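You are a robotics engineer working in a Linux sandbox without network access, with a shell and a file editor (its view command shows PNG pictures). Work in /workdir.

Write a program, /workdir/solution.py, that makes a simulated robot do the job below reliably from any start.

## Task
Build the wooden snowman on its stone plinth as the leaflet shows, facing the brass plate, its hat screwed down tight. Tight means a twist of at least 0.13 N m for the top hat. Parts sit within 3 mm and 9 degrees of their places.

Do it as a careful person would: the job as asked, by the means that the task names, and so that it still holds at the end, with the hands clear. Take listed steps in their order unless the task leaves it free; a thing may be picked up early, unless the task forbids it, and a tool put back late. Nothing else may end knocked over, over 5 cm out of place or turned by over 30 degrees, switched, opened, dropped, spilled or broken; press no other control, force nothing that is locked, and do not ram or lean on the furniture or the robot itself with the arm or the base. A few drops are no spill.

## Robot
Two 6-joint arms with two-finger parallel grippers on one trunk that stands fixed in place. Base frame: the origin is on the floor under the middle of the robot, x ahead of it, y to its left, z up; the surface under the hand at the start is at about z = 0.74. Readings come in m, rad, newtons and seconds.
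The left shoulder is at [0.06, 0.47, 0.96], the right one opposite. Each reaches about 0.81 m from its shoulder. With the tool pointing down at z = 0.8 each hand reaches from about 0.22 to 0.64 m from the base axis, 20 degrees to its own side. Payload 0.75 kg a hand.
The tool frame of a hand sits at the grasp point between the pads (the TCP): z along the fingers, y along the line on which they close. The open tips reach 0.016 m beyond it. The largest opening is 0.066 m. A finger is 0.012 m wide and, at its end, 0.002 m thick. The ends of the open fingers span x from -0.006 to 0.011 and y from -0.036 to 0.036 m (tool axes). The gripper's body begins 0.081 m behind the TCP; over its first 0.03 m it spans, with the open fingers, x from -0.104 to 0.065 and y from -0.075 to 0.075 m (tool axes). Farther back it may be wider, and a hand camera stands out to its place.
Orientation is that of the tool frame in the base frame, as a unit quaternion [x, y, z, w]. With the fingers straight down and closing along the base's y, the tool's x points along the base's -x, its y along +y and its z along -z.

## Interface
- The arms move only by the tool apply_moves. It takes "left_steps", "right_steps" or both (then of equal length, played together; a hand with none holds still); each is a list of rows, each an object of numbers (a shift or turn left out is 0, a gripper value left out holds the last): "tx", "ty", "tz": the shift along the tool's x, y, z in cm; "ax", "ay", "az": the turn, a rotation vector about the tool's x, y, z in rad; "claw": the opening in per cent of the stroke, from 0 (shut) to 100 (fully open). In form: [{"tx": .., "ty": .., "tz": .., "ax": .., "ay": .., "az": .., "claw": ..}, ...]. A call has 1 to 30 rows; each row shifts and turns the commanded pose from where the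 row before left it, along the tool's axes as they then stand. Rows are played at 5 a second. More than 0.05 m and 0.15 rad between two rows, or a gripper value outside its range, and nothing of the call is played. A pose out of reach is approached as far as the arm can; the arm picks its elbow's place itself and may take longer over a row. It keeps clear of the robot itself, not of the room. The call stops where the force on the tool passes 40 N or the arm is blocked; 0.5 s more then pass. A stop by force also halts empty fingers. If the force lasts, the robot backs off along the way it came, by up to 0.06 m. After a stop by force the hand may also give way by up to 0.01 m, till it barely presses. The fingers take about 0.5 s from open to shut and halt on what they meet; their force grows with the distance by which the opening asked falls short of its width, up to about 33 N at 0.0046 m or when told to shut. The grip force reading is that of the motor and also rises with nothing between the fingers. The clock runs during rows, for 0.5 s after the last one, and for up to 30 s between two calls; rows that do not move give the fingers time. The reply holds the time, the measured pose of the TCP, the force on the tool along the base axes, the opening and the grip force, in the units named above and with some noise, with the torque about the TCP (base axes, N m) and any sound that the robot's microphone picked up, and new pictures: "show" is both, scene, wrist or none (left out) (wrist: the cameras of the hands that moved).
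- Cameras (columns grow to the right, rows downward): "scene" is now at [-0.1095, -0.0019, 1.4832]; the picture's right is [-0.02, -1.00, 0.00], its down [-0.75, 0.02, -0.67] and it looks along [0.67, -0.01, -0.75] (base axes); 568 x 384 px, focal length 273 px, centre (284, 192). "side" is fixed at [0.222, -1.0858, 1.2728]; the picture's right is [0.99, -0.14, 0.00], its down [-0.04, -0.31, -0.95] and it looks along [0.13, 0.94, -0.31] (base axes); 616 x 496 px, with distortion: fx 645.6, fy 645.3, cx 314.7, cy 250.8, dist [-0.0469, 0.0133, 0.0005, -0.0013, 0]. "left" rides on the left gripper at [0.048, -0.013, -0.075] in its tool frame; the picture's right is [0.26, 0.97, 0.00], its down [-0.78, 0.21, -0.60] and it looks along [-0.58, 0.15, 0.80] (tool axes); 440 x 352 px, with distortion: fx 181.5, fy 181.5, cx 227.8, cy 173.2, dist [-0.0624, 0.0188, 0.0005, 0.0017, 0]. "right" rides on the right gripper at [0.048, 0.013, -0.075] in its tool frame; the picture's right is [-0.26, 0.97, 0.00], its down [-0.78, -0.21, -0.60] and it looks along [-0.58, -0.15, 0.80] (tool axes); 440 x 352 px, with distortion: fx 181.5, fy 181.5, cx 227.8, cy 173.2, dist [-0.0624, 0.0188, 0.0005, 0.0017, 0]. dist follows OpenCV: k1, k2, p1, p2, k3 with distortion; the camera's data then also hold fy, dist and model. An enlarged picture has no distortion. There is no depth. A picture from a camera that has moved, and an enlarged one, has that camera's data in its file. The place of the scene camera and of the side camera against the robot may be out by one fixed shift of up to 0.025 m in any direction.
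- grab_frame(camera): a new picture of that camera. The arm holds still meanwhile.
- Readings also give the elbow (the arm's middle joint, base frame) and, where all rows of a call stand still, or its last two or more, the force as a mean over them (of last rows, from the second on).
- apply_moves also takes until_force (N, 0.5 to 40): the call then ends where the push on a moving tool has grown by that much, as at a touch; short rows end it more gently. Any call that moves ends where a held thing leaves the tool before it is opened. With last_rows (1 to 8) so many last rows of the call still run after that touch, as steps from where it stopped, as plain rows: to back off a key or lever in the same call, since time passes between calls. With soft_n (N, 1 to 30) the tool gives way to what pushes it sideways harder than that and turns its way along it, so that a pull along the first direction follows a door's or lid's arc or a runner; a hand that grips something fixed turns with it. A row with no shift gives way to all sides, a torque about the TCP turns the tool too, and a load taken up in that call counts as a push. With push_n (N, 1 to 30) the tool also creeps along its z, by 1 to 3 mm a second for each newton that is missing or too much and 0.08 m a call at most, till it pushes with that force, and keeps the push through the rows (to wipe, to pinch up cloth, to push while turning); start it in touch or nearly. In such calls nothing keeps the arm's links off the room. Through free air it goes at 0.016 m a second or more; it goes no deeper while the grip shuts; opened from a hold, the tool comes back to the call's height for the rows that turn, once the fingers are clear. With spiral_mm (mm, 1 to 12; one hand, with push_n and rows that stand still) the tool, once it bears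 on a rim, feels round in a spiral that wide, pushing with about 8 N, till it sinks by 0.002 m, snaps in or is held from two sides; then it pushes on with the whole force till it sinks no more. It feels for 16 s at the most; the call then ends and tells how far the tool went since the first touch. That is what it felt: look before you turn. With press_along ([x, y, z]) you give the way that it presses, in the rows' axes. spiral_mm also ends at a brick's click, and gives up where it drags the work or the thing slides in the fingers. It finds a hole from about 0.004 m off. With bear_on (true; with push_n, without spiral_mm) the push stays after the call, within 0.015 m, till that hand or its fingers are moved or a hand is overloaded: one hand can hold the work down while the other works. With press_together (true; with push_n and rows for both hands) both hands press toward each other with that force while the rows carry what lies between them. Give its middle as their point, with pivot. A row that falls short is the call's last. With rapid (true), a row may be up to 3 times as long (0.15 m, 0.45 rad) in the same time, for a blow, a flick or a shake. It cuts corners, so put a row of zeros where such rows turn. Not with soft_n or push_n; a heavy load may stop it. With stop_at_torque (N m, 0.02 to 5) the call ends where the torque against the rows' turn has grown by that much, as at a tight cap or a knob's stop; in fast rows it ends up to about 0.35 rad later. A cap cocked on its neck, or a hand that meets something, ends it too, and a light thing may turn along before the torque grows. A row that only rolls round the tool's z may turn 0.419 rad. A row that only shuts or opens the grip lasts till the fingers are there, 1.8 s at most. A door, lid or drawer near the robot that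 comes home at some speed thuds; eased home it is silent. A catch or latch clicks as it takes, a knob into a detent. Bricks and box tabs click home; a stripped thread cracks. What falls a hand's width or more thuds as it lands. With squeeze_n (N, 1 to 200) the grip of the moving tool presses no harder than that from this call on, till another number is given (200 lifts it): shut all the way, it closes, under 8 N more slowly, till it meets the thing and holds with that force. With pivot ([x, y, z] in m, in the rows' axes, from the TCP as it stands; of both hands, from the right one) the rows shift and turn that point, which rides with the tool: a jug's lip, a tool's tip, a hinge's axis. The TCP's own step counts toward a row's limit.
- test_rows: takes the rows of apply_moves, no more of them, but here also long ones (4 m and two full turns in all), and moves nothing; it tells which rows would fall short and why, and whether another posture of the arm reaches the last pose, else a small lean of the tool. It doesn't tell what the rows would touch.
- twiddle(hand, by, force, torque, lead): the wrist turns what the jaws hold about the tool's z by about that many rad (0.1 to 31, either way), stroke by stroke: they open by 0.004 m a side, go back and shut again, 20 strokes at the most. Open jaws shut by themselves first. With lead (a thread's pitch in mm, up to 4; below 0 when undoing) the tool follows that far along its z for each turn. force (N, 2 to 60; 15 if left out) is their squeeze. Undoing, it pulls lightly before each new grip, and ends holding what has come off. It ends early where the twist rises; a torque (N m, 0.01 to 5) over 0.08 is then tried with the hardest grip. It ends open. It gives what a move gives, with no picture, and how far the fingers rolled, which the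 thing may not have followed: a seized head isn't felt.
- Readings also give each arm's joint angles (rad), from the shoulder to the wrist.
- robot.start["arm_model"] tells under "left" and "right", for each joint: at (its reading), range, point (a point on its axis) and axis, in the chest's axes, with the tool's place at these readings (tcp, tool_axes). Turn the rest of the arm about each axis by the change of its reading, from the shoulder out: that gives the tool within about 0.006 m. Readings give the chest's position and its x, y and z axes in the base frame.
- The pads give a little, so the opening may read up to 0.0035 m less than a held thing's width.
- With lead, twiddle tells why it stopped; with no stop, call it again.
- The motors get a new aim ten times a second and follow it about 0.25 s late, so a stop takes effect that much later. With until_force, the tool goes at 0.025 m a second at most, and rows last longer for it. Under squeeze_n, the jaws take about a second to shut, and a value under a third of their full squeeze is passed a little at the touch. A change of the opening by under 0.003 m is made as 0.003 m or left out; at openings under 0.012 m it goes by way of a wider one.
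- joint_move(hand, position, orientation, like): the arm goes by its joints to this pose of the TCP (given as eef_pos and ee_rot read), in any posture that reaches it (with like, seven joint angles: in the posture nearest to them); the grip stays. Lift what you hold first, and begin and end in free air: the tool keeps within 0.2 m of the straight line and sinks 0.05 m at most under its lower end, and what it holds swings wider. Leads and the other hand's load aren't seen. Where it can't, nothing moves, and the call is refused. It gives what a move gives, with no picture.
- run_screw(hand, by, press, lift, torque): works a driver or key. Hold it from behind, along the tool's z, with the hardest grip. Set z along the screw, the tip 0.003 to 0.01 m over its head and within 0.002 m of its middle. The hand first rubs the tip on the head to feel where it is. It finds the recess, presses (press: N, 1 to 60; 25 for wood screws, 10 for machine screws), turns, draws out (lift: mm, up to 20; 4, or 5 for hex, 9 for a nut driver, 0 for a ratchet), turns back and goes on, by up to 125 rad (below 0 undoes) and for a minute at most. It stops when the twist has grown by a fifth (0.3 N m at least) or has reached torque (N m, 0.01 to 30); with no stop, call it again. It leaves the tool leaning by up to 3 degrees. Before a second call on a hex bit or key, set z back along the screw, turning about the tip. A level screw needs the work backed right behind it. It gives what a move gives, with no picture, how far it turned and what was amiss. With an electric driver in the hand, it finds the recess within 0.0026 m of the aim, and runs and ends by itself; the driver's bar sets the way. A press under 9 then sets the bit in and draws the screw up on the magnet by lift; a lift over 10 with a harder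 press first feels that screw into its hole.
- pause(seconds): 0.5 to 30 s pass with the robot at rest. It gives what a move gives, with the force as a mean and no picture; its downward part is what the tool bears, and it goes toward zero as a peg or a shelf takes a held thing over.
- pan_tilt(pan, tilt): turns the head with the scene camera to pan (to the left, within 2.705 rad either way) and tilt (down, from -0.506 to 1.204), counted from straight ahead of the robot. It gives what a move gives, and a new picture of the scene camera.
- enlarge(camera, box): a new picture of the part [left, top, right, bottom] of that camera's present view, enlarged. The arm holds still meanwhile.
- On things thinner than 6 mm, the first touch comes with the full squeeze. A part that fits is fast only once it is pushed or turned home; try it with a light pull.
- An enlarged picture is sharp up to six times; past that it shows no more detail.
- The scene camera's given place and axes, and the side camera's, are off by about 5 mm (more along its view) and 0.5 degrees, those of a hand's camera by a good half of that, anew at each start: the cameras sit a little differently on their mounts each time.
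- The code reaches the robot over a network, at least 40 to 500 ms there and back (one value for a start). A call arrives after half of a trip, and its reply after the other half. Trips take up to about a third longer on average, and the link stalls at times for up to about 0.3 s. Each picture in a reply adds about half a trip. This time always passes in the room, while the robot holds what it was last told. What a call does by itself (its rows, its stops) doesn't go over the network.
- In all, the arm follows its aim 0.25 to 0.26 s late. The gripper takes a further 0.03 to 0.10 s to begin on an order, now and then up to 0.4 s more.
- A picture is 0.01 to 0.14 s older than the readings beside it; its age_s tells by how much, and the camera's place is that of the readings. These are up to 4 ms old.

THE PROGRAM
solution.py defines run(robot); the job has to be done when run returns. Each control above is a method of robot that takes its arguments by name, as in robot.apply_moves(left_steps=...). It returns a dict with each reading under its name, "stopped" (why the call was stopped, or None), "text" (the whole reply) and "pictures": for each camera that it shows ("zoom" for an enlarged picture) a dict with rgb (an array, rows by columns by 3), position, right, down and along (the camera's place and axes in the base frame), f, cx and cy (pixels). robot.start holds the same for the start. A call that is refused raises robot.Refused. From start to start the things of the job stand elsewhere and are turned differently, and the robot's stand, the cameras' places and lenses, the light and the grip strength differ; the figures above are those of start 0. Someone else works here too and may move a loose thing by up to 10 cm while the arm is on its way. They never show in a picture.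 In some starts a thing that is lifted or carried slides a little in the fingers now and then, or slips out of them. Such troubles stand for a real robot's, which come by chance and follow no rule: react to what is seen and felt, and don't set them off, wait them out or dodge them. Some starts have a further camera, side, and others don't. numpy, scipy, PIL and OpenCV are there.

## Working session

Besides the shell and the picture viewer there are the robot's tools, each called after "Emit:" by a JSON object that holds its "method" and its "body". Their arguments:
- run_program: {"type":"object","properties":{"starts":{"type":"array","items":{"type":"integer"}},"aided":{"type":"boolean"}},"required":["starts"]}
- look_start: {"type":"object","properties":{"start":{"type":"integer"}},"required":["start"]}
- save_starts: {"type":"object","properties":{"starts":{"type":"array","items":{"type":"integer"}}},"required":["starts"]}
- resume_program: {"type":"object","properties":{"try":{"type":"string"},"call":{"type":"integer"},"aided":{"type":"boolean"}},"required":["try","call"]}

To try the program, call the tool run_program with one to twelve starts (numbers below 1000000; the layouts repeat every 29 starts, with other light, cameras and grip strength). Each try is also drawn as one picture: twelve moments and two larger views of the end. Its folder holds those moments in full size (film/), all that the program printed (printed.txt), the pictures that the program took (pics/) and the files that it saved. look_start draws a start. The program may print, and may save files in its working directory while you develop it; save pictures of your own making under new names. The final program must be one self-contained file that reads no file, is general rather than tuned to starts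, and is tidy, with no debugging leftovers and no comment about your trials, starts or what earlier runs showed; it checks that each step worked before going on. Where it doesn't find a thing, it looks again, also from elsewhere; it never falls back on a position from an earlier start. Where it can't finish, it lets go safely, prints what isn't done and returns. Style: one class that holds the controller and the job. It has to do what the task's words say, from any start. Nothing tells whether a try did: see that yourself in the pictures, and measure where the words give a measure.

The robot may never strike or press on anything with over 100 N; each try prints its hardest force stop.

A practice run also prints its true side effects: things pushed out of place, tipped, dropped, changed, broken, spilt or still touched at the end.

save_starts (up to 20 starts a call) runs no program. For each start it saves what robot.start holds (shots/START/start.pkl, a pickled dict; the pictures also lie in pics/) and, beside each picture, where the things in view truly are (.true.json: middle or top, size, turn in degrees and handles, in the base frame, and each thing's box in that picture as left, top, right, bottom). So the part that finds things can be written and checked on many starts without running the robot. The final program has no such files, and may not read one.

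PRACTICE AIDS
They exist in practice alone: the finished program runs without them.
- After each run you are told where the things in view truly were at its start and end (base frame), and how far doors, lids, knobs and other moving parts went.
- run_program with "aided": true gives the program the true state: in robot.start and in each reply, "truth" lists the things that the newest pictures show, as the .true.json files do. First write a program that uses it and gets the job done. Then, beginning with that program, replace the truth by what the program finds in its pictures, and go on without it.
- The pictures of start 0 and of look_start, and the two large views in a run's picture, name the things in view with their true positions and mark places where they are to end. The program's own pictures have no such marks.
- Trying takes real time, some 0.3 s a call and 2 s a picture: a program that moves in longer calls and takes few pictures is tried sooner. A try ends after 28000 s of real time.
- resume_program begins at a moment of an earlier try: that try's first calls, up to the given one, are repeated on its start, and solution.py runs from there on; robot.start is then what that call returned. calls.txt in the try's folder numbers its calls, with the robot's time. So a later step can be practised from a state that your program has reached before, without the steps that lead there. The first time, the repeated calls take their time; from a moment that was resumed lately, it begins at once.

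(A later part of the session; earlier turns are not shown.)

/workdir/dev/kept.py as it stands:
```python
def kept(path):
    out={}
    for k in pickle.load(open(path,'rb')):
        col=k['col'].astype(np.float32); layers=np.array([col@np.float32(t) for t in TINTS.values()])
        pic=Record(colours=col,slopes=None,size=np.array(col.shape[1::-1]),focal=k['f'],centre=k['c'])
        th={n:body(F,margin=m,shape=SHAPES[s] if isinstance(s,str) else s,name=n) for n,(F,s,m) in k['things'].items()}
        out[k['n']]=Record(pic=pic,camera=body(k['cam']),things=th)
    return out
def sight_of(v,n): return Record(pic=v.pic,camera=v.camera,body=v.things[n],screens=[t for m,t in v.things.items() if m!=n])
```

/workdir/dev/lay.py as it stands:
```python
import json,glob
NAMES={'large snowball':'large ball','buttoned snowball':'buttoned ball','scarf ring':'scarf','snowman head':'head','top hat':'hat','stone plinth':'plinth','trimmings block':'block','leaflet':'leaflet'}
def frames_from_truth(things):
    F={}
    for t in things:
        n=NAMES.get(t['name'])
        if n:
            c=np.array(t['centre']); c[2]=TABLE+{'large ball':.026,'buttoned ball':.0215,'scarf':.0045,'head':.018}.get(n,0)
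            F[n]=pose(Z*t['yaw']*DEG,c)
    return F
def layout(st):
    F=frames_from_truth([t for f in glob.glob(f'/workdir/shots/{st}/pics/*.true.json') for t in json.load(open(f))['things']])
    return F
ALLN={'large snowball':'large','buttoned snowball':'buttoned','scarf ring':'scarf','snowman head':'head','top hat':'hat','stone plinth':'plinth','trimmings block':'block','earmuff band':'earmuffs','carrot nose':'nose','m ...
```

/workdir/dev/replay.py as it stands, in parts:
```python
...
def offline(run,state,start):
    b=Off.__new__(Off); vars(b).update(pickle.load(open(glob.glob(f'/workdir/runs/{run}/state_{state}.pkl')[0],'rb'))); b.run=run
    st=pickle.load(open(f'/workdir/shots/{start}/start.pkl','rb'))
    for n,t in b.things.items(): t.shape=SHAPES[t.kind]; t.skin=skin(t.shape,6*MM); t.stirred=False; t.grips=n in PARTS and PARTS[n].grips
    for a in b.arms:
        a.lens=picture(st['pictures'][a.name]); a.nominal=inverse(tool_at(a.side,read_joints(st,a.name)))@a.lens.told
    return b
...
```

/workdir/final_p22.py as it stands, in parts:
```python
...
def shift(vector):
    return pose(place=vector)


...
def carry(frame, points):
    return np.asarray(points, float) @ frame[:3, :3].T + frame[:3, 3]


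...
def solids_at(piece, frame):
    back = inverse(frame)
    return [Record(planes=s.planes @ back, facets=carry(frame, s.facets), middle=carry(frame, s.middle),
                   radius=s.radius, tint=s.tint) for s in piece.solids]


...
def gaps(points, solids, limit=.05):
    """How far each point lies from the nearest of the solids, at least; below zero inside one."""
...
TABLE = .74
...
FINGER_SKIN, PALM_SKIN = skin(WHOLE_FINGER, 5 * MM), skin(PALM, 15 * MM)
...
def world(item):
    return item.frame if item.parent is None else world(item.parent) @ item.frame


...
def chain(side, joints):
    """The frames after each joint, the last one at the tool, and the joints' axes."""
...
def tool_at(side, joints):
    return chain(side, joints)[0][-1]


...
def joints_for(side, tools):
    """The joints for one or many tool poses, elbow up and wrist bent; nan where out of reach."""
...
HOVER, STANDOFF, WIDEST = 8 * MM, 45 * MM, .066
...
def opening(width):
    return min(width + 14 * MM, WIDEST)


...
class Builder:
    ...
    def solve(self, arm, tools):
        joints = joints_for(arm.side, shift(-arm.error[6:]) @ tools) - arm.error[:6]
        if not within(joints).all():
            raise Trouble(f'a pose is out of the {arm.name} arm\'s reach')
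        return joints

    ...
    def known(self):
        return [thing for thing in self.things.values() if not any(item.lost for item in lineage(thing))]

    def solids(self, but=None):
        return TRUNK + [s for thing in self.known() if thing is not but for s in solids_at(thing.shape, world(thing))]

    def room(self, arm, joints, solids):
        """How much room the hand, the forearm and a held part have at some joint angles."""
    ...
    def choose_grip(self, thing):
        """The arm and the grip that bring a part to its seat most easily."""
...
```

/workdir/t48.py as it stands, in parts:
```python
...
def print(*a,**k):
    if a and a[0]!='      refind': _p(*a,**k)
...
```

```bash
cd /workdir; cat src/i_plan.py; cat dev/replay.py; ls runs/048_start66
```

```text
    # ------------------------------------------------------------ choosing the way for a part

    def add(self, name):
        """Enters a thing: a trimming at its home on the block, any other as yet to be found."""
        kind, home = (PARTS[name].kind, PARTS[name].home) if name in PARTS else (name, None)
        thing = self.things[name] = body(np.eye(4), name=name, kind=kind, shape=SHAPES[kind], skin=skin(SHAPES[kind], 6 * MM))
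        thing.lost, thing.askew, thing.dropped, thing.stirred = home is None, False, False, False
        thing.sake, thing.misses, thing.grips = None, 0, name in PARTS and PARTS[name].grips
        if home:
            thing.frame = home.mouth @ shift(-Z * home.depth)
            thing.parent, thing.bed = self.things[home.host], home.depth
            thing.sway, thing.spread = SEATED, doubt((2, 2, 2 * (kind == 'earmuffs')), .5)

    def attach(self, thing, parent, sway, bed=0.0):
        """Lets a thing ride on a hand or another thing, or lie on the table, from where it is now.
        `sway` is how it may shift there, and `bed` how deep it sits in its parent."""
        thing.frame = world(thing) if parent is None else inverse(world(parent)) @ world(thing)
        thing.parent, thing.sway, thing.spread, thing.bed, thing.trust = parent, sway, sway / 16, bed, 1

    def lose(self, thing):
        self.attach(thing, None, ON_TABLE)
        thing.lost, thing.dropped, thing.amiss, thing.askew, thing.misses = True, thing.name in PARTS, False, False, 0
        for arm in self.arms:
            if arm.held is thing:
                arm.held = arm.place = None

    def hold(self, arm, thing):
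        """Lets a part ride in the fingers. One camera tells a slim part's distance badly, so it is trusted little."""
        self.attach(thing, arm.hand, about(inverse(world(thing)) @ arm.hand.frame, IN_FINGERS))
        arm.held, thing.anchor, thing.trust = thing, thing.frame, .02 if PARTS[thing.name].peg else 1

    def lodge(self, thing, place, free):
        """Lets a part ride at a place, with those of its deviations from the seat that are free there."""
        self.attach(thing, place.base, IN_HOLE if place.entry else ON_TABLE, place.entry)
        thing.frame = moved(place.seat, twist(place.seat, thing.frame) * free)

    def settle(self, thing, place, tilt):
        """Lets a peg sink to the floor of an upright hole. In a slanting one it droops, and keeps its tilt to the side."""
        up, middle = world(thing)[2, :3], shift(Z * place.entry / 2)
        if up[2] > .9:
            thing.frame = thing.frame @ shift(-Z * twist(place.seat, thing.frame)[5] / 2)
        else:
            up = unit(up * (1, 1, 0))
            thing.frame = thing.frame @ middle @ pose(np.cross(up, Z) * DROOP + up * np.clip(tilt @ up, -PLAY, PLAY)) @ inverse(middle)
            thing.spread = thing.sway = about(middle, doubt(np.abs(up) + (.4, .4, 3), (.1, .1, 1.5)))

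    def seat(self, place, height=0.0):
        return (place.seat if place.base is None else world(place.base) @ place.seat) @ shift(Z * height)

    def goal(self, thing):
        """A part's seat on the plinth; `ahead` is the cost that remains after each turn of it there."""
        item = PARTS[thing.name]
        seat = inverse(PARTS[item.host].seat) @ item.seat if item.host in PARTS else item.seat
        return Record(base=self.things[item.host], seat=seat, entry=item.entry, drops=item.drops, final=True,
                      ahead=np.where(np.arange(ROUND) % (ROUND // item.turns), np.inf, 0))

    def misfit(self, thing):
        """How a part lies against the nearest of its right poses on the plinth, as a twist; and that pose."""
        item = PARTS[thing.name]
        seats = world(self.things['plinth']) @ item.seat @ SPINS[::ROUND // item.turns]
        offs = np.array([twist(seat, world(thing)) for seat in seats])
        turn = np.linalg.norm(offs[:, :3], axis=1).argmin()
        return offs[turn] * (1, 1, item.turns < ROUND, 1, 1, 1), turn * (ROUND // item.turns)

    def entered(self, thing):
        """Whether a part is on its post or in its hole, though maybe not all the way or turned amiss."""
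        off = twist(self.seat(self.goal(thing)), world(thing))
        return np.hypot(*off[3:5]) < 4 * MM and -4 * MM < off[5] < PARTS[thing.name].entry - 2 * MM

    def stopovers(self, thing):
        """Places where a part can wait for a new grip: empty holes or its home for a trimming, else free spots on the table."""
        item, solids, places = PARTS[thing.name], self.solids(but=thing), []
        for hole in UPRIGHT_HOLES * (item.peg > 0) + [item.home] * (thing.kind in ('nose', 'earmuffs')):
            base, entry = self.things[hole.host], min(hole.depth, item.peg or hole.depth)
            if gaps(carry(world(base) @ hole.mouth, [Z * 5 * MM]), solids)[0] > 2 * MM:
                places.append(Record(base=base, seat=hole.mouth @ shift(-Z * entry), entry=entry))
        if thing.kind in STANDS:
            places = [Record(base=None, seat=standing(thing.kind, *spot), entry=0.0) for spot in self.free_spots(thing)]
        return [Record(**vars(place), drops=(min(place.entry, 2 * MM),), final=False, ahead=np.full(ROUND, np.inf)) for place in places]

    def open_table(self, thing):
        """The spots of bare table that have room for a part, and how much."""
        room = gaps(self.bare + Z * 15 * MM, self.solids(but=thing)[len(TRUNK):], .1)
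        return self.bare[room > 45 * MM], room[room > 45 * MM]

    def free_spots(self, thing):
        """The roomiest spots of bare table to the left, in the middle and to the right."""
        spots, room = self.open_table(thing)
        return sorted({tuple(spots[np.argmax(room - .3 * np.linalg.norm(spots[:, :2] - middle, axis=1)), :2])
                       for middle in ((.36, .22), (.3, 0), (.45, 0), (.36, -.22)) if len(spots)})

    def leave_costs(self, arm, holds, place, solids):
        frame = self.seat(place)
        return grip_costs(arm, holds, frame, frame[:3, 2] * (place.entry + HOVER), solids, place.drops)

    def take_costs(self, thing, solids, frame=None):
        frame = world(thing) if frame is None else frame
        run = frame[:3, 2] * (thing.bed + HOVER) if thing.bed else Z * HOVER
        return np.array([grip_costs(arm, thing.grips, frame, run, solids)[0] for arm in self.arms])

    def later_cost(self, thing, moves):
        """The cost of taking a part when its turn has come, if some things are first moved to other poses."""
        frames = {other.name: world(other) for other in self.known()}
        for name in itertools.takewhile(lambda name: name != thing.name, PARTS):
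            frames[name] = frames['plinth'] @ PARTS[name].seat
        frames.update(moves)
        own = frames.pop(thing.name)
        solids = [s for name, frame in frames.items() for s in solids_at(self.things[name].shape, frame)]
        return self.take_costs(thing, TRUNK + solids, own).min()

    def routes(self, thing, detours):
        """The places where a part can go next, and the cost of bringing it home by each arm, grip and side.
        A part that is moved for the sake of a later grip only goes to a stopover."""
        holds, solids = thing.grips, self.solids(but=thing)
        places = [self.goal(thing)] + (self.stopovers(thing) if detours else [])
        costs = np.array([[turnings(self.leave_costs(arm, holds, place, solids)[0]) for arm in self.arms] for place in places])

        def remaining():
            ahead = np.array([place.ahead for place in places])
            return (costs + ahead[:, None, :, None, None]).min((0, 2)) + [hold.costs for hold in holds]

        for _ in range(2):
            rest = remaining()
            for cost, place in zip(costs[1:], places[1:]):
                place.ahead = REGRIP + (cost + rest[:, None]).min((0, 2, 3))
        for place in places if thing.sake else ():
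            allowed = place.base is not self.things['plinth']
            place.ahead = place.ahead + (self.later_cost(thing.sake, {thing.name: self.seat(place)}) if allowed else np.inf)
        return places, remaining()

    def way_costs(self, thing):
        """The cost of bringing a part to its seat by each arm, grip and side. Notes the places on its way."""
        taking = self.take_costs(thing, self.solids(but=thing))
        for detours in (bool(thing.sake), True):
            thing.places, rest = self.routes(thing, detours and taking.min() < np.inf)
            if (taking + rest).min() < REGRIP or detours:
                return taking + rest

    def choose_mover(self, thing):
        """What to move now so that a loose part can be taken in its turn: the part itself, which the growing
        snowman would put out of reach, or a tall trimming that stands before it. None if nothing need be moved."""
        later = self.later_cost(thing, {})
        for mover in (thing, self.things['broom'], self.things['tree']) if later > 2 * REGRIP else ():
            if mover is thing or not mover.lost and self.later_cost(thing, {mover.name: np.eye(4)}) < later - REGRIP:
                mover.sake = thing
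                if self.way_costs(mover).min() < later + REGRIP:
                    return mover
                mover.sake = None
        return None

    def choose_grip(self, thing):
        """The arm and the grip that bring a part to its seat most easily."""
        holds = PARTS[thing.name].grips
        for thing.grips in (holds, holds + staggered(holds)):
            costs = self.way_costs(thing)
            if costs.min() < np.inf:
                break
        else:
            raise Trouble(f'no grip for the {thing.name}')
        holds = thing.grips
        which, row, spin = cheapest(costs)
        print('PLAN', thing.name, costs.min(), self.arms[which].name, np.degrees(np.arccos(-holds[row].tools[0, 2, 2])), holds[row].width)  #D
        return self.arms[which], Record(tool=holds[row].tools[spin], width=holds[row].width)

    def direct_cost(self, thing):
        """The cost of mounting a part without setting it down on the way."""
        return (self.take_costs(thing, self.solids(but=thing)) + self.routes(thing, False)[1]).min()

    def choose_place(self, arm):
        """Where the held part goes next, as it now lies in the fingers."""
        thing = arm.held
        hold, solids = Record(tools=SPINS @ inverse(thing.frame), width=arm.width + 1.5 * MM), self.solids(but=thing)
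        for _ in range(2):
            costs, drops = np.swapaxes([self.leave_costs(arm, [hold], place, solids) for place in thing.places], 0, 1)[:, :, 0]
            costs += [place.ahead for place in thing.places]
            if costs.min() < np.inf:
                which, turn = cheapest(costs)
                place = thing.places[which]
                print('PLACE', which, turn, costs.min())  #D
                return Record(base=place.base, seat=place.seat @ SPINS[turn], entry=place.entry,
                              drop=drops[which, turn], final=place.final)
            thing.places = self.routes(thing, True)[0]
        raise Trouble(f'no place for the {thing.name}')

    def choose_stroke(self, hat):
        """The arm, the first grip and the clockwise angle of the best stroke for turning the hat."""
        solids, options = self.solids(but=hat), []
        for arm, hold in itertools.product(self.arms, [hold for hold in PARTS['hat'].grips if -25 < hold.lean < 40]):
            tools = world(hat) @ hold.tools
            costs, joints = strain(arm, tools), joints_for(arm.side, tools)
            costs += [crowding([tool, tool @ shift(-Z * STANDOFF)], opening(hold.width), solids) if cost < np.inf else 0
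                      for tool, cost in zip(tools, costs)]
            for first, count in itertools.product(range(ROUND), range(3, 22)):
                spins = first - np.arange(count + 1)
                if np.abs(np.diff(joints[spins], axis=0)).max() < .6:
                    cost = costs[spins].max() + 4 * hold.costs[0] + 12 / count
                    options.append((cost, arm, Record(tool=hold.tools[first], width=hold.width), count * 2 * np.pi / ROUND))
        cost, *stroke = min(options, key=lambda option: option[0], default=[np.inf])
        if cost == np.inf:
            raise Trouble('no hand can turn the hat')
        print('STROKE', cost, stroke[0].name, np.degrees(np.arccos(-stroke[1].tool[2, 2])), stroke[2])  #D
        return stroke

import json,pickle,os,time,sys
from PIL import Image
np.set_printoptions(precision=2, suppress=True, linewidth=200)
exec(open('/workdir/dev/hooks.py').read().split('LOG=')[0])
class Off(Builder):
    def show(s,sights):
        s.last=sights
        if s.loud: print('     ',' '.join(f"{getattr(x.body,'name','fing').replace(' ','')[:6]}:{x.count}/{x.support:.2f}" for x in sights if getattr(x,'count',0)>8))
    loud=False
    def snap(s,arm,focus=None): return s.pic
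def offline(run,state,start):
    b=Off.__new__(Off); vars(b).update(pickle.load(open(glob.glob(f'/workdir/runs/{run}/state_{state}.pkl')[0],'rb'))); b.run=run
    st=pickle.load(open(f'/workdir/shots/{start}/start.pkl','rb'))
    for n,t in b.things.items(): t.shape=SHAPES[t.kind]; t.skin=skin(t.shape,6*MM); t.stirred=False; t.grips=n in PARTS and PARTS[n].grips
    for a in b.arms:
        a.lens=picture(st['pictures'][a.name]); a.nominal=inverse(tool_at(a.side,read_joints(st,a.name)))@a.lens.told
    return b
def feed(b,arm,n,width=None):
    E=[int(l.split()[0]) for l in open(f'/workdir/runs/{b.run}/calls.txt') if l.split()[3]=='enlarge']
    f=sorted(glob.glob(f'/workdir/runs/{b.run}/pics/*_zoom.json'),key=lambda x:int(os.path.basename(x).split('_')[0]))[E.index(n)-len(E)]; raw=json.load(open(f)); raw['rgb']=np.array(Image.open(f[:-4]+'png').convert('RGB'))
    b.pic=picture(raw); j=joints_for(arm.side,b.pic.told@inverse(arm.nominal))
    arm.spread=arm.spread+np.linalg.norm(j-arm.joints)*np.diag(np.r_[[.004]*6,[.001]*3]**2); arm.joints=j; arm.hand.frame=b.true_tool(arm,j)
    if width: arm.width=width
    return b.pic
def moment(run,call):
    "state just before the look at this call, with its picture"
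    class U(pickle.Unpickler):
        def persistent_load(u,i): return None
    d=U(open(f'/workdir/runs/{run}/st/{call}.pkl','rb')).load(); b=Off.__new__(Off); vars(b).update(d); b.run=run
    for n,t in b.things.items(): t.shape=SHAPES[t.kind]; t.skin=skin(t.shape,6*MM)
    arm=[a for a in b.arms if a.name==d['arm']][0]; b.pic=zoom_pic(run,call)
    return b,arm
def zoom_pic(run,n):
    E=[int(l.split()[0]) for l in open(f'/workdir/runs/{run}/calls.txt') if l.split()[3]=='enlarge']
    f=sorted(glob.glob(f'/workdir/runs/{run}/pics/*_zoom.json'),key=lambda x:int(os.path.basename(x).split('_')[0]))[E.index(n)-len(E)]; raw=json.load(open(f)); raw['rgb']=np.array(Image.open(f[:-4]+'png').convert('RGB'))
    return picture(raw)
calls.txt
film
film.png
log.txt
ov
pics
printed.txt
solution.py
st
state_prep_c42.pkl
state_trouble_c105.pkl
state_trouble_c119.pkl
state_trouble_c133.pkl
state_trouble_c19.pkl
state_trouble_c49.pkl
state_trouble_c63.pkl
state_trouble_c77.pkl
state_trouble_c91.pkl
```

```bash
cd /workdir; cat load.py; cat > t50.py <<'E'
exec(open('load.py').read()); exec(open('dev/replay.py').read())
b=offline('048_start66','trouble_c49',0)
t=b.things['large ball']; arm,grip=b.choose_grip(t)
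tool=world(t)@grip.tool@shift(-Z*STANDOFF)
arm.width=opening(grip.width)
g=b.solve(arm,tool); print(tool,g,arm.joints)
S=b.solids()
print('room start',b.room(arm,arm.joints,S),'goal',b.room(arm,g,S))
frames = shift(arm.error[6:]) @ chain(arm.side, g + arm.error[:6])[0]
forearm = np.linspace(frames[2, :3, 3], frames[3, :3, 3], 8)[2:]
print(forearm,gaps(forearm,S,.09)-.05)
finger = FINGER_SKIN[::2] + Y * arm.width / 2
for n,p in (('f',np.vstack([finger,finger*(1,-1,1)])),('p',PALM_SKIN)):
    P=carry(frames[-1],p); print(n,gaps(P,S,.04).min(),P[:,2].min()-TABLE,[(o.name,round(gaps(P,solids_at(o.shape,world(o)),.04).min(),3)) for o in b.known()])
for h in (0,.02,.04,.08,.14):
    j=joints_for(arm.side, shift(Z*h)@tool_at(arm.side,g)); print(h,j,b.room(arm,j,S))
E
python3 t50.py
```

```text
import glob
exec(compile(''.join(open(f).read() for f in sorted(glob.glob('/workdir/src/*.py'))),'src','exec'))
for f in ('/workdir/dev/tools.py','/workdir/dev/lay.py','/workdir/dev/kept.py'): exec(compile(open(f).read(),f,'exec'))
Builder.show=lambda s,x:None; Builder.dump=lambda s,x:None
import traceback
PLAN large ball 3.613040337885702 left 55.00000000000001 0.058
[[-0.54 -0.34  0.77  0.49]
 [-0.2   0.94  0.28  0.07]
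 [-0.82  0.   -0.57  0.8 ]
 [ 0.    0.    0.    1.  ]] [ 1.04  0.98  1.17 -1.14  1.09  1.97] [0.68 0.68 1.2  0.11 0.96 2.68]
room start 0.039999999999999994 goal -0.026209768844030513
[[0.24 0.17 1.03]
 [0.26 0.14 1.01]
 [0.28 0.11 0.98]
 [0.3  0.08 0.96]
 [0.31 0.04 0.94]
 [0.33 0.01 0.91]] [ 0.04  0.04  0.   -0.02 -0.03  0.  ]
f 0.02095546104503357 0.04238933108368348 [('block', np.float64(0.04)), ('leaflet', np.float64(0.04)), ('plinth', np.float64(0.038)), ('large ball', np.float64(0.021)), ('buttoned ball', np.float64(0.04)), ('scarf', np.float64(0.04)), ('head', np.float64(0.04)), ('nose', np.float64(0.04)), ('left arm', np.float64(0.04)), ('right arm', np.float64(0.04)), ('earmuffs', np.float64(0.04)), ('hat', np.float64(0.04)), ('tree', np.float64(0.04)), ('broom', np.float64(0.04))]
p 0.011096547882409394 0.04289459274350582 [('block', np.float64(0.04)), ('leaflet', np.float64(0.04)), ('plinth', np.float64(0.011)), ('large ball', np.float64(0.04)), ('buttoned ball', np.float64(0.04)), ('scarf', np.float64(0.04)), ('head', np.float64(0.04)), ('nose', np.float64(0.04)), ('left arm', np.float64(0.04)), ('right arm', np.float64(0.04)), ('earmuffs', np.float64(0.04)), ('hat', np.float64(0.04)), ('tree', np.float64(0.04)), ('broom', np.float64(0.04))]
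0 [ 1.04  0.98  1.17 -1.14  1.09  1.97] -0.026209768844030396
0.02 [ 1.04  0.94  1.18 -1.12  1.1   1.93] -0.02449922416241919
0.04 [ 1.04  0.9   1.19 -1.11  1.12  1.9 ] -0.005798545974929528
0.08 [ 1.04  0.83  1.18 -1.08  1.16  1.82] 0.01289608156463877
0.14 [ 1.04  0.74  1.13 -1.03  1.22  1.7 ] 0.039999999999999994
```

```bash
cd /workdir; awk '/===== broom/{p=1} p' runs/048_start58/log.txt | grep -v -e "joints off" -e '^$' | cut -c1-190 | head -120
```

```text
===== broom c 732 t 0
  [284 c737] block:141/0.99 plinth:15/0.93 broom:54/0.98 [ 0.03 -0.01 -0.   -0.25 -0.26  0.03]
inspect broom [ 0.05  0.24 -0.25  0.49  0.2  -0.02] 4.098035502432632
PLAN broom 0.2168190558095069 right 50.00000000000001 0.0058
  [285 c741] block:184/0.95 plinth:102/0.75 tree:15/0.93 broom:90/0.98 [ 0.   -0.24  0.3  -2.5   0.42 -1.44]
approach [-0.25  0.11  0.12  0.69  0.84  1.64]
  [286 c743] block:170/0.86 plinth:81/0.72 tree:19/1.00 broom:115/1.00 [ 0.42 -0.26 -0.27 -0.07 -1.04 -0.95]
  [287 c745] block:176/0.82 plinth:68/0.65 tree:21/0.95 broom:142/0.96 [ 0.07  0.05 -0.06 -0.1  -0.1  -0.44]
take off 1 [0.23 0.26 0.07] [-0.56 -0.61 -0.6 ]
width 0.0054 0.0058
  [288 c748] block:156/0.78 plinth:88/0.68 largeb:13/0.77 broom:102/0.88 [ 0.    0.01  0.01  0.22  0.19 -0.05]
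draw 0.004 [-0.3  -0.24 -0.1  -0.    0.01  3.47] [ 0.   -0.02 -0.24  0.38  0.41 -0.02]
      refind broom 80.4 82.0 [ 0.14 -0.84  0.07  0.11  0.68] False
  [289 c750] block:158/0.77 plinth:104/0.66 largeb:14/0.86 broom:103/0.90 [-0.01 -0.02 -0.    0.02  0.13  0.05]
draw 0.007840750664583212 [ 0.31 -0.84  0.34  0.05  0.2   8.05] [ 0.   -0.01 -0.09  0.19 -0.09  0.01]
  [290 c752] block:159/0.78 plinth:105/0.70 largeb:16/0.75 broom:101/0.94 [-0.   -0.01 -0.01 -0.1  -0.07 -0.07]
draw 0.012052955438935916 [-0.15 -0.2   0.3  -0.    0.01 10.78] [ 0.   -0.01 -0.12  0.27 -0.4   0.03]
      refind broom 66.6 88.2 [ 0.28  0.15 -0.06  0.5  -0.21] True
  [291 c754] block:168/0.80 plinth:107/0.68 largeb:17/1.00 broom:103/0.93 [-0.01 -0.01 -0.01 -0.12 -0.01 -0.07]
draw 0.01567083276649674 [-0.15  0.05  0.38 -0.09  0.74 15.03] [-0.    0.01  0.14  0.17 -0.46  0.04]
  [292 c757] block:94/0.94 plinth:190/0.70 largeb:29/0.86 broom:135/0.88 [ 0.01  0.02 -0.03  0.03  0.02  0.12]
in hand [ 0.16 -1.07  0.25  0.41  1.09  0.38] 0.0048
PLACE 0 14 0.18618205739746121
  [293 c759] plinth:143/1.00 largeb:38/1.00 button:29/0.72 hat:9/0.56 tree:48/0.90 broom:106/0.87 [-0.06  0.01  0.01  0.05  0.01  0.41]
  [294 c761] plinth:188/0.90 largeb:32/0.97 tree:39/0.87 broom:107/0.91 [-0.11 -0.01  0.13  0.76  0.67  0.22]
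  [295 c762] plinth:188/0.89 largeb:35/0.97 tree:40/0.93 broom:107/0.92 [ 0.04  0.01  0.03  0.18 -0.43 -0.19]
TIP 0.1
      refind broom 66.8 68.4 [-0.22  0.73 -0.5  -0.16  0.14] False
  [296 c764] plinth:204/0.88 largeb:29/0.93 tree:35/0.83 broom:109/0.93 [ 0.    0.   -0.   -0.08 -0.1   0.  ]
steer 22.0 [-0.42  0.73  0.12 -0.13 -1.72 20.51] [0. 0.] 60.8
  [297 c766] plinth:199/0.88 largeb:30/0.83 tree:34/0.82 broom:109/0.92 [-0.05  0.05  0.05  0.61  0.36  0.35]
steer 21.0 [-0.01  0.07 -0.3  -0.55  1.29 21.4 ] [0. 0.] 60.7
  [298 c768] plinth:201/0.89 largeb:26/0.88 tree:41/0.85 broom:107/0.86 [-0.    0.01 -0.04 -0.33  0.03 -0.06]
steer 20.5 [ 0.12 -0.01  0.09 -0.08  0.49 21.46] [0. 0.] 60.7
  [299 c770] plinth:204/0.87 largeb:29/0.72 tree:32/0.91 broom:103/0.83 [ 0.01  0.   -0.01 -0.12 -0.02 -0.08]
steer 18.7 [-0.08 -0.01  0.03  0.03 -0.34 18.03] [0. 0.] 60.7
      refind broom 56.2 56.4 [-0.18  0.33 -0.15 -0.11 -0.16] False
  [300 c772] plinth:207/0.88 largeb:25/0.76 tree:34/0.88 broom:108/0.82 [ 0.    0.02  0.02  0.1   0.02 -0.15]
steer 15.2 [-0.14  0.34 -0.26 -0.65  0.66 17.43] [0. 0.] 60.7
  [301 c774] plinth:188/0.93 largeb:32/0.94 tree:41/0.90 broom:103/0.86 [ 0.    0.01 -0.   -0.   -0.03 -0.01]
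TIP 0.6
MEND [0.24]
  [302 c776] plinth:201/0.90 largeb:31/0.84 tree:37/0.95 broom:103/0.83 [-0.02 -0.01 -0.01 -0.21  0.16  0.1 ]
steer 22.0 [-0.12 -0.13 -0.27  0.03  0.24 21.13] [-0.24 -0.03] 60.7
  [303 c778] plinth:198/0.90 largeb:26/0.92 tree:38/0.84 broom:104/0.88 [ 0.02  0.    0.    0.04 -0.13 -0.13]
steer 21.0 [-0.07  0.05  0.16 -0.23 -0.65 21.57] [-0.24 -0.03] 60.7
  [304 c780] plinth:203/0.88 largeb:28/0.86 tree:35/0.89 broom:104/0.82 [-0.01  0.01 -0.   -0.04  0.03  0.05]
steer 20.5 [-0.1  -0.1   0.06  0.07 -0.39 20.95] [-0.24 -0.03] 60.8
  [305 c782] plinth:204/0.88 largeb:25/0.88 tree:29/0.83 broom:105/0.79 [ 0.01  0.    0.01 -0.04 -0.04 -0.04]
steer 18.2 [ 0.23  0.03  0.    0.09  0.33 18.6 ] [-0.24 -0.03] 60.8
  [306 c784] plinth:205/0.88 largeb:28/0.79 tree:33/0.88 broom:103/0.82 [ 0.    0.01  0.02  0.2  -0.02 -0.07]
steer 15.8 [ 0.04 -0.   -0.02 -0.38  0.49 17.41] [-0.24 -0.03] 60.8
  [307 c786] plinth:203/0.87 largeb:27/0.89 tree:33/0.88 broom:105/0.82 [ 0.   -0.01 -0.02 -0.29 -0.04  0.03]
steer 14.6 [-0.16  0.38 -0.18 -0.75  0.46 17.45] [-0.24 -0.03] 60.8
      refind broom 72.2 75.3 [ 0.17 -0.56  0.39  0.13 -0.12] False
  [308 c788] plinth:193/0.91 largeb:35/0.94 tree:40/0.90 broom:105/0.91 [ 0.01 -0.    0.   -0.07 -0.03 -0.09]
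TIP 0.1
MEND [0.24 0.38]
  [309 c790] plinth:195/0.89 largeb:32/0.84 tree:40/0.95 broom:105/0.84 [-0.04  0.01 -0.    0.23  0.18  0.28]
steer 22.0 [ 0.19 -0.2  -0.24  0.42  1.17 23.4 ] [0.79 0.09] 60.8
      refind broom 68.5 68.6 [-0.08  0.35 -0.26 -0.05  0.1 ] False
  [310 c792] plinth:203/0.89 largeb:27/0.93 tree:39/0.90 broom:105/0.82 [-0.   -0.    0.02  0.03  0.02 -0.1 ]
steer 21.0 [-0.09  0.42  0.2  -0.31 -0.41 20.79] [0.79 0.09] 60.7
  [311 c794] plinth:211/0.88 largeb:27/0.85 hat:9/0.78 tree:35/0.86 broom:105/0.79 [ 0.04 -0.03 -0.04 -0.53 -0.26 -0.22]
steer 18.0 [ 0.27 -0.09 -0.17  0.37  0.99 18.65] [0.79 0.09] 60.7
  [312 c796] plinth:202/0.89 largeb:27/0.89 nose:9/0.44 tree:37/0.89 broom:108/0.82 [-0.02  0.03  0.02  0.36  0.16  0.06]
steer 15.8 [ 0.15  0.12 -0.25 -0.59  0.98 18.18] [0.79 0.09] 60.7
  [313 c798] plinth:192/0.93 largeb:32/0.97 tree:41/0.90 broom:106/0.91 [-0.    0.   -0.01 -0.12  0.01 -0.03]
TIP 0.3
MEND [ 0.24  0.38 -0.76]
  [314 c800] plinth:195/0.91 largeb:30/0.87 tree:39/0.85 broom:106/0.89 [-0.01  0.01  0.01  0.23  0.01  0.11]
steer 22.0 [-0.04  0.36 -0.03 -0.87  0.25 22.01] [-1.33 -0.15] 60.7
  [315 c802] plinth:200/0.91 largeb:31/0.90 tree:40/0.88 broom:106/0.88 [-0.01  0.01  0.01  0.15  0.05 -0.06]
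steer 21.0 [ 0.04  0.28  0.04 -0.97  0.3  21.97] [-1.33 -0.15] 60.7
  [316 c804] plinth:194/0.89 largeb:31/0.84 nose:9/1.00 tree:37/0.89 broom:104/0.84 [ 0.   -0.01 -0.   -0.09 -0.02  0.04]
steer 20.5 [-0.17 -0.18 -0.23  0.81 -0.58 19.4 ] [-1.33 -0.15] 60.7
  [317 c806] plinth:195/0.90 largeb:28/0.89 nose:9/0.89 hat:9/1.00 tree:40/0.93 broom:102/0.84 [ 0.    0.   -0.01  0.02  0.04 -0.05]
steer 20.0 [ 0.   -0.12 -0.07  0.82 -0.34 19.22] [-1.33 -0.15] 60.7
  [318 c808] plinth:202/0.87 largeb:28/0.82 hat:9/0.89 tree:36/0.92 broom:106/0.81 [ 0.02 -0.   -0.01 -0.06 -0.09 -0.08]
steer 20.0 [ 0.08 -0.07 -0.12  0.22  0.19 19.94] [-1.33 -0.15] 60.7
  [319 c810] plinth:196/0.88 largeb:27/0.93 nose:9/0.67 tree:39/0.87 broom:102/0.83 [ 0.01  0.    0.01  0.05 -0.09 -0.05]
steer 17.1 [ 0.14 -0.    0.12 -0.08  0.22 18.1 ] [-1.33 -0.15] 60.8
  [320 c812] plinth:194/0.90 largeb:27/0.85 tree:39/0.87 broom:107/0.83 [ 0.01 -0.   -0.01 -0.07 -0.04 -0.02]
steer 15.3 [-0.2   0.57 -0.43 -0.54  0.52 18.04] [-1.33 -0.15] 60.8
  [321 c814] plinth:189/0.90 largeb:33/0.94 tree:39/0.92 broom:106/0.89 [-0.02  0.    0.01 -0.03  0.18  0.06]
TIP 0.6
MEND [ 0.24  0.38 -0.76 -0.58]
  [322 c816] plinth:199/0.88 largeb:28/0.79 tree:40/0.90 broom:106/0.84 [-0.01 -0.01 -0.02 -0.13  0.02  0.1 ]
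steer 22.0 [-0.    0.06  0.04  0.02  0.29 21.74] [0.58 0.87] 60.7
  [323 c818] plinth:200/0.88 largeb:32/0.78 nose:9/0.67 tree:37/0.89 broom:105/0.88 [ 0.02  0.01  0.    0.07 -0.14 -0.02]
steer 21.0 [ 0.06  0.02  0.06  0.2   0.52 21.46] [0.58 0.87] 60.8
  [324 c820] plinth:202/0.88 largeb:26/0.73 tree:31/0.90 broom:104/0.82 [-0.    0.   -0.01 -0.05  0.08  0.04]
steer 18.7 [-0.1   0.23 -0.16 -0.04 -1.07 18.37] [0.58 0.87] 60.8
  [325 c822] plinth:203/0.88 largeb:27/0.81 tree:34/0.88 broom:106/0.81 [ 0.01  0.02  0.01  0.14 -0.05 -0.07]
steer 15.6 [-0.35  0.15 -0.35 -0.96 -0.11 17.8 ] [0.58 0.87] 60.8
      refind broom 71.1 71.9 [ 0.04 -0.3   0.25  0.03 -0.19] False
  [326 c824] plinth:184/0.90 largeb:33/1.00 tree:38/0.89 broom:104/0.91 [-0.01  0.01  0.01  0.01  0.04  0.14]
TIP 0.2
MEND [ 0.24  0.38 -0.76 -0.58 -0.01]
  [327 c826] plinth:195/0.88 largeb:30/0.80 hat:9/1.00 tree:34/0.85 broom:105/0.81 [-0.03 -0.01 -0.01 -0.1   0.19 -0.02]
steer 22.0 [ 0.02 -0.04 -0.1   0.3  -1.17 20.78] [-0.39 -0.85] 60.7
  [328 c828] plinth:195/0.90 largeb:28/0.86 hat:10/0.90 tree:36/0.92 broom:104/0.83 [ 0.02 -0.02  0.01 -0.09 -0.2  -0.05]
steer 21.0 [-0.14 -0.35 -0.14  1.13 -0.38 20.22] [-0.39 -0.85] 60.7
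  [329 c830] plinth:195/0.89 largeb:28/0.89 hat:9/0.89 tree:36/0.86 broom:107/0.79 [ 0.01  0.    0.    0.1  -0.05 -0.1 ]
steer 20.5 [-0.24 -0.24 -0.16  1.11 -0.28 19.62] [-0.39 -0.85] 60.8
  [330 c832] plinth:191/0.88 largeb:28/0.86 tree:36/0.89 broom:104/0.82 [-0.    0.01  0.    0.04  0.04  0.03]
steer 20.0 [ 0.03 -0.11  0.02 -0.12  0.42 19.88] [-0.39 -0.85] 60.8
  [331 c834] plinth:194/0.90 largeb:27/0.89 hat:10/1.00 tree:41/0.93 broom:104/0.83 [-0.    0.    0.01  0.02  0.   -0.01]
steer 17.1 [ 0.01  0.07 -0.05 -0.86  0.46 17.94] [-0.39 -0.85] 60.8
  [332 c836] plinth:203/0.90 largeb:31/0.81 nose:9/0.56 hat:9/1.00 tree:36/0.86 broom:105/0.85 [ 0.01 -0.01  0.02 -0.03 -0.09 -0.07]
steer 15.1 [ 0.03  0.28  0.04 -0.86  0.76 17.43] [-0.39 -0.85] 60.8
  [333 c838] plinth:184/0.91 largeb:38/0.97 tree:41/0.90 broom:104/0.89 [ 0.    0.   -0.02  0.02 -0.04  0.05]
TIP 0.3
MEND [ 0.24  0.38 -0.76 -0.58 -0.01  0.23]
  [334 c840] plinth:198/0.88 largeb:26/0.88 tree:37/0.89 broom:104/0.87 [-0.06  0.01  0.    0.15  0.37  0.28]
steer 22.0 [ 0.15  0.09 -0.04 -0.24  0.64 22.59] [2.07 0.25] 60.8
  [335 c842] plinth:197/0.87 largeb:29/0.97 tree:36/0.92 broom:104/0.83 [ 0.03 -0.01  0.03  0.13 -0.2  -0.09]
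steer 21.0 [ 0.04  0.06  0.04 -0.02  0.24 20.81] [2.07 0.25] 60.8
  [336 c844] plinth:201/0.86 largeb:29/0.83 nose:9/0.56 tree:36/0.83 broom:111/0.86 [-0.   -0.01 -0.02 -0.23  0.01 -0.07]
steer 18.0 [ 0.   -0.1  -0.09  0.41  0.27 18.4 ] [2.07 0.25] 60.8
```

```bash
cd /workdir; cat src/h_see.py
```

```text
    # ------------------------------------------------------------ seeing with a hand's camera

    def snap(self, arm, focus=None):
        """An undistorted picture of all that a hand's camera sees, or an enlarged one of some points."""
        size = arm.lens.size
        middle = half = size / 2
        if focus is not None:
            places = pixels(arm.lens, carry(inverse(world(arm.camera)), focus))
            half = half * np.clip(((np.ptp(places, axis=0) + 30) / size).max(), 1 / 3, 1)
            middle = np.clip((places.min(0) + places.max(0)) / 2, half, size - half)
        box = np.rint(np.r_[middle - half, middle + half]).astype(int).tolist()
        return picture(self.robot.enlarge(camera=arm.name, box=box)['pictures']['zoom'])

    def sights(self, pic, camera, things, screens):
        return [Record(pic=pic, camera=camera, body=thing, screens=[other for other in screens if other is not thing])
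                for thing in things]

    def calibrate_camera(self, arm):
        """Finds how the camera truly sits on its hand from the finger tips in its picture."""
        pic = self.snap(arm)
        arm.fingers.shape = both_fingers(FINGER_TIP, arm.width)
        sights = self.sights(pic, loosen(arm.camera, doubt(.3, 3)), [arm.fingers], [])
        search(sights, [arm.camera])
        refine(sights, [arm.camera])
        self.show(sights)  #D
        return sights[0].support > .7

    def match(self, pic, camera, mover, things, fingers=(), subject=None):
        """Fits the body that bears the camera, and the things in view. The subject, and what fits badly, is
        sought farther off; what still doesn't fit is left out. Gives the names of those things."""
        sights = [sight for sight in self.sights(pic, camera, things, [*self.known(), *fingers]) if len(outline(sight).points) > 8]
        before, missed = [(item, item.frame, item.spread) for item in [mover] + things], []
        while True:
            for item, item.frame, spread in before:
                loosen(item, spread if item is mover else spread + item.sway * .002)
            if not sights:
                return missed
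            bodies = [mover] + [sight.body for sight in sights]
            search([sight for sight in sights if sight.body.parent is not mover], [mover])
            for sight in sights:
                if sight.body.parent is None:
                    search([sight], [sight.body], 1500)
            refine(sights, bodies, (6, 3, 2))
            for sight in [sight for sight in sights if sight.support < .45 or sight.body is subject]:
                refind(sight, sights, fingers)
            refine(sights, bodies, (2,))
            self.show(sights)  #D
            poor = [sight.body.name for sight in sights if sight.support < .4 and sight.count > 15]
            for sight in sights:
                sight.body.support = sight.support
                if sight.count > 15:
                    sight.body.amiss = sight.support < .33
            if not poor:
                return missed
            sights, missed = [sight for sight in sights if sight.body.name not in poor], missed + poor

    def look(self, arm, *needed, focus=None):
        """Fits the hand's true pose, and the things near it, to a fresh picture of the hand's camera.
        The far end of a held stick shows only through the narrow gap between the fingers."""
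        arm.view, arm.fingers.shape = self.snap(arm, focus), both_fingers(WHOLE_FINGER, arm.width)
        believed, arm.fingers.margin = arm.hand.frame, (-.5 if arm.held and arm.width < 8 * MM else 1.5) * MM
        rates = np.hstack([joint_rates(arm.side, arm.joints + arm.error[:6], shift(-arm.error[6:]) @ believed),
                           np.vstack([np.zeros((3, 3)), believed[:3, :3].T])])
        expected = rates @ arm.spread @ rates.T + doubt(.03, .15)
        near = [thing for thing in self.known()
                if thing.kind != 'leaflet' and np.linalg.norm(world(thing)[:3, 3] - believed[:3, 3]) < .4]
        if arm.held and arm.held.parent is arm.hand:
            arm.held.frame, arm.held.spread = arm.held.anchor, about(inverse(arm.held.anchor), GRIPPED)
        missed = self.match(arm.view, arm.camera, loosen(arm.hand, expected), near, [arm.fingers], arm.held)
        gain = arm.spread @ rates.T @ np.linalg.inv(expected)
        self.innovation = twist(believed, arm.hand.frame)  #D
        arm.error = arm.error + gain @ twist(believed, arm.hand.frame)
        arm.spread = arm.spread - gain @ (expected - arm.hand.spread) @ gain.T
        tall = [self.things[name] for name in ('plinth', 'block') if self.things[name].amiss]
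        for thing in [*needed, *tall]:
            thing.misses = (thing.misses + 1) * (thing.name in missed)
            if thing.misses:
                raise Trouble(f'the {thing.name} is not where it was')

    def find_tip(self, arm):
        """Finds how far the held broom has swung or slid in the fingers from where the last picture shows its tip.
        Tells whether it has."""
        broom, to_camera = arm.held, inverse(arm.camera.frame)
        beyond = overhang(arm.view, to_camera @ broom.frame)
        print('TIP', beyond and round(beyond / MM, 1))  #D
        if beyond is None or abs(beyond) < 2 * MM:
            return False
        ray = unit(carry(to_camera @ broom.frame, -Z * beyond))
        frames = [shift(PINCH) @ pose(Y * angle) @ shift(-PINCH) @ broom.frame for angle in np.linspace(-.2, .2, 201)]
        swung = max(frames, key=lambda frame: unit((to_camera @ frame)[:3, 3]) @ ray)
        sight = self.sights(arm.view, arm.camera, [broom], [arm.fingers])[0]
        broom.anchor = broom.frame = fittest(sight, [swung, broom.frame @ shift(-Z * beyond)])
        print('   swung', broom.frame is swung)  #D
        return True

    def vantage(self, point, direction, distance, arms=None):
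        """Brings an empty hand's camera to look at a point from about a direction, and gives its arm."""
        rays = [(0, direction)] + [(tilt, rot(swing(Z, direction) + 1e-9) @ rot(spoke * tilt * DEG) @ Z)
                                   for tilt in (15, 30, 45) for spoke in spokes(8)]
        options = []
        for arm, (tilt, ray) in itertools.product([arm for arm in arms or self.arms if not arm.held], rays):
            gaze = pose(swing(Z, unit((-.3, 0, .95))), arm.camera.frame[:3, 3])
            tools = pose(swing(Z, -ray + 1e-9), point + ray * distance) @ SPINS @ inverse(gaze)
            ways = np.abs(joints_for(arm.side, tools) - arm.joints).max(1)
            options += [(cost, arm, tool) for cost, tool in zip(strain(arm, tools) + tilt / 15 + ways / 4, tools) if cost < np.inf]
        for _, arm, tool in sorted(options, key=lambda option: option[0]):
            if self.roomy(arm, tool, min(.035, distance / 9)):
                self.use(arm)
                self.claw(arm, WIDEST)
                self.travel(arm, self.solve(arm, tool))
                return arm
        raise Trouble('no hand can look there')

    def inspect(self, thing):
        """Looks at a part from a safe distance, and finds anew how it is turned about its axis.
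        A loose part that doesn't bear a close look counts as lost."""
        frame, turns, seated, loose = world(thing), PARTS[thing.name].turns, self.entered(thing), thing.parent is None
        aside = frame[:3, 1] if thing.kind in ('buttoned', 'head') else X * (thing.kind in ('broom', 'nose'))
        direction = rot(spokes(3)[thing.misses % 3] * 25 * DEG * (thing.misses > 0)) @ (frame[:3, 2] if seated else unit(Z - .5 * aside))
        arm = self.vantage(carry(frame, PARTS[thing.name].grips[0].point), direction, .15 if seated else .2)
        for close in (False, True)[:1 + (turns < ROUND and thing.parent is not self.things['block'])]:
            thing.support = 0
            self.look(arm, *[thing] * (not loose), focus=carry(world(thing), thing.skin) if close else None)
            if loose and thing.support < .55:
                return self.lose(thing)
            if close:
                turn_to_fit(self.sights(arm.view, arm.camera, [thing], self.known() + [arm.fingers])[0], 2 * np.pi / turns, 4)
        print('inspect', thing.name, twist(frame, world(thing)) / np.repeat([DEG, MM], 3), np.sqrt(thing.spread[2, 2]) / DEG)  #D

    def watch(self, arm, place, guided):
        """Looks closely at the held part by a place, and gives its twist from the seat. Where a hole or a
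        post guides the part, that tells how it lies in the fingers."""
        thing = arm.held
        mouth = carry(self.seat(place, place.entry), np.multiply(cuboid((-20, 20), (-20, 20), (-30, 0)), MM))
        if guided:
            self.lodge(thing, place, (1, 1, 1, 0, 0, 1))
        try:
            self.look(arm, thing, *filter(None, [place.base]), focus=np.vstack([mouth, carry(world(thing), thing.skin)]))
        finally:
            if guided:
                self.hold(arm, thing)
        return twist(self.seat(place), world(thing))
```

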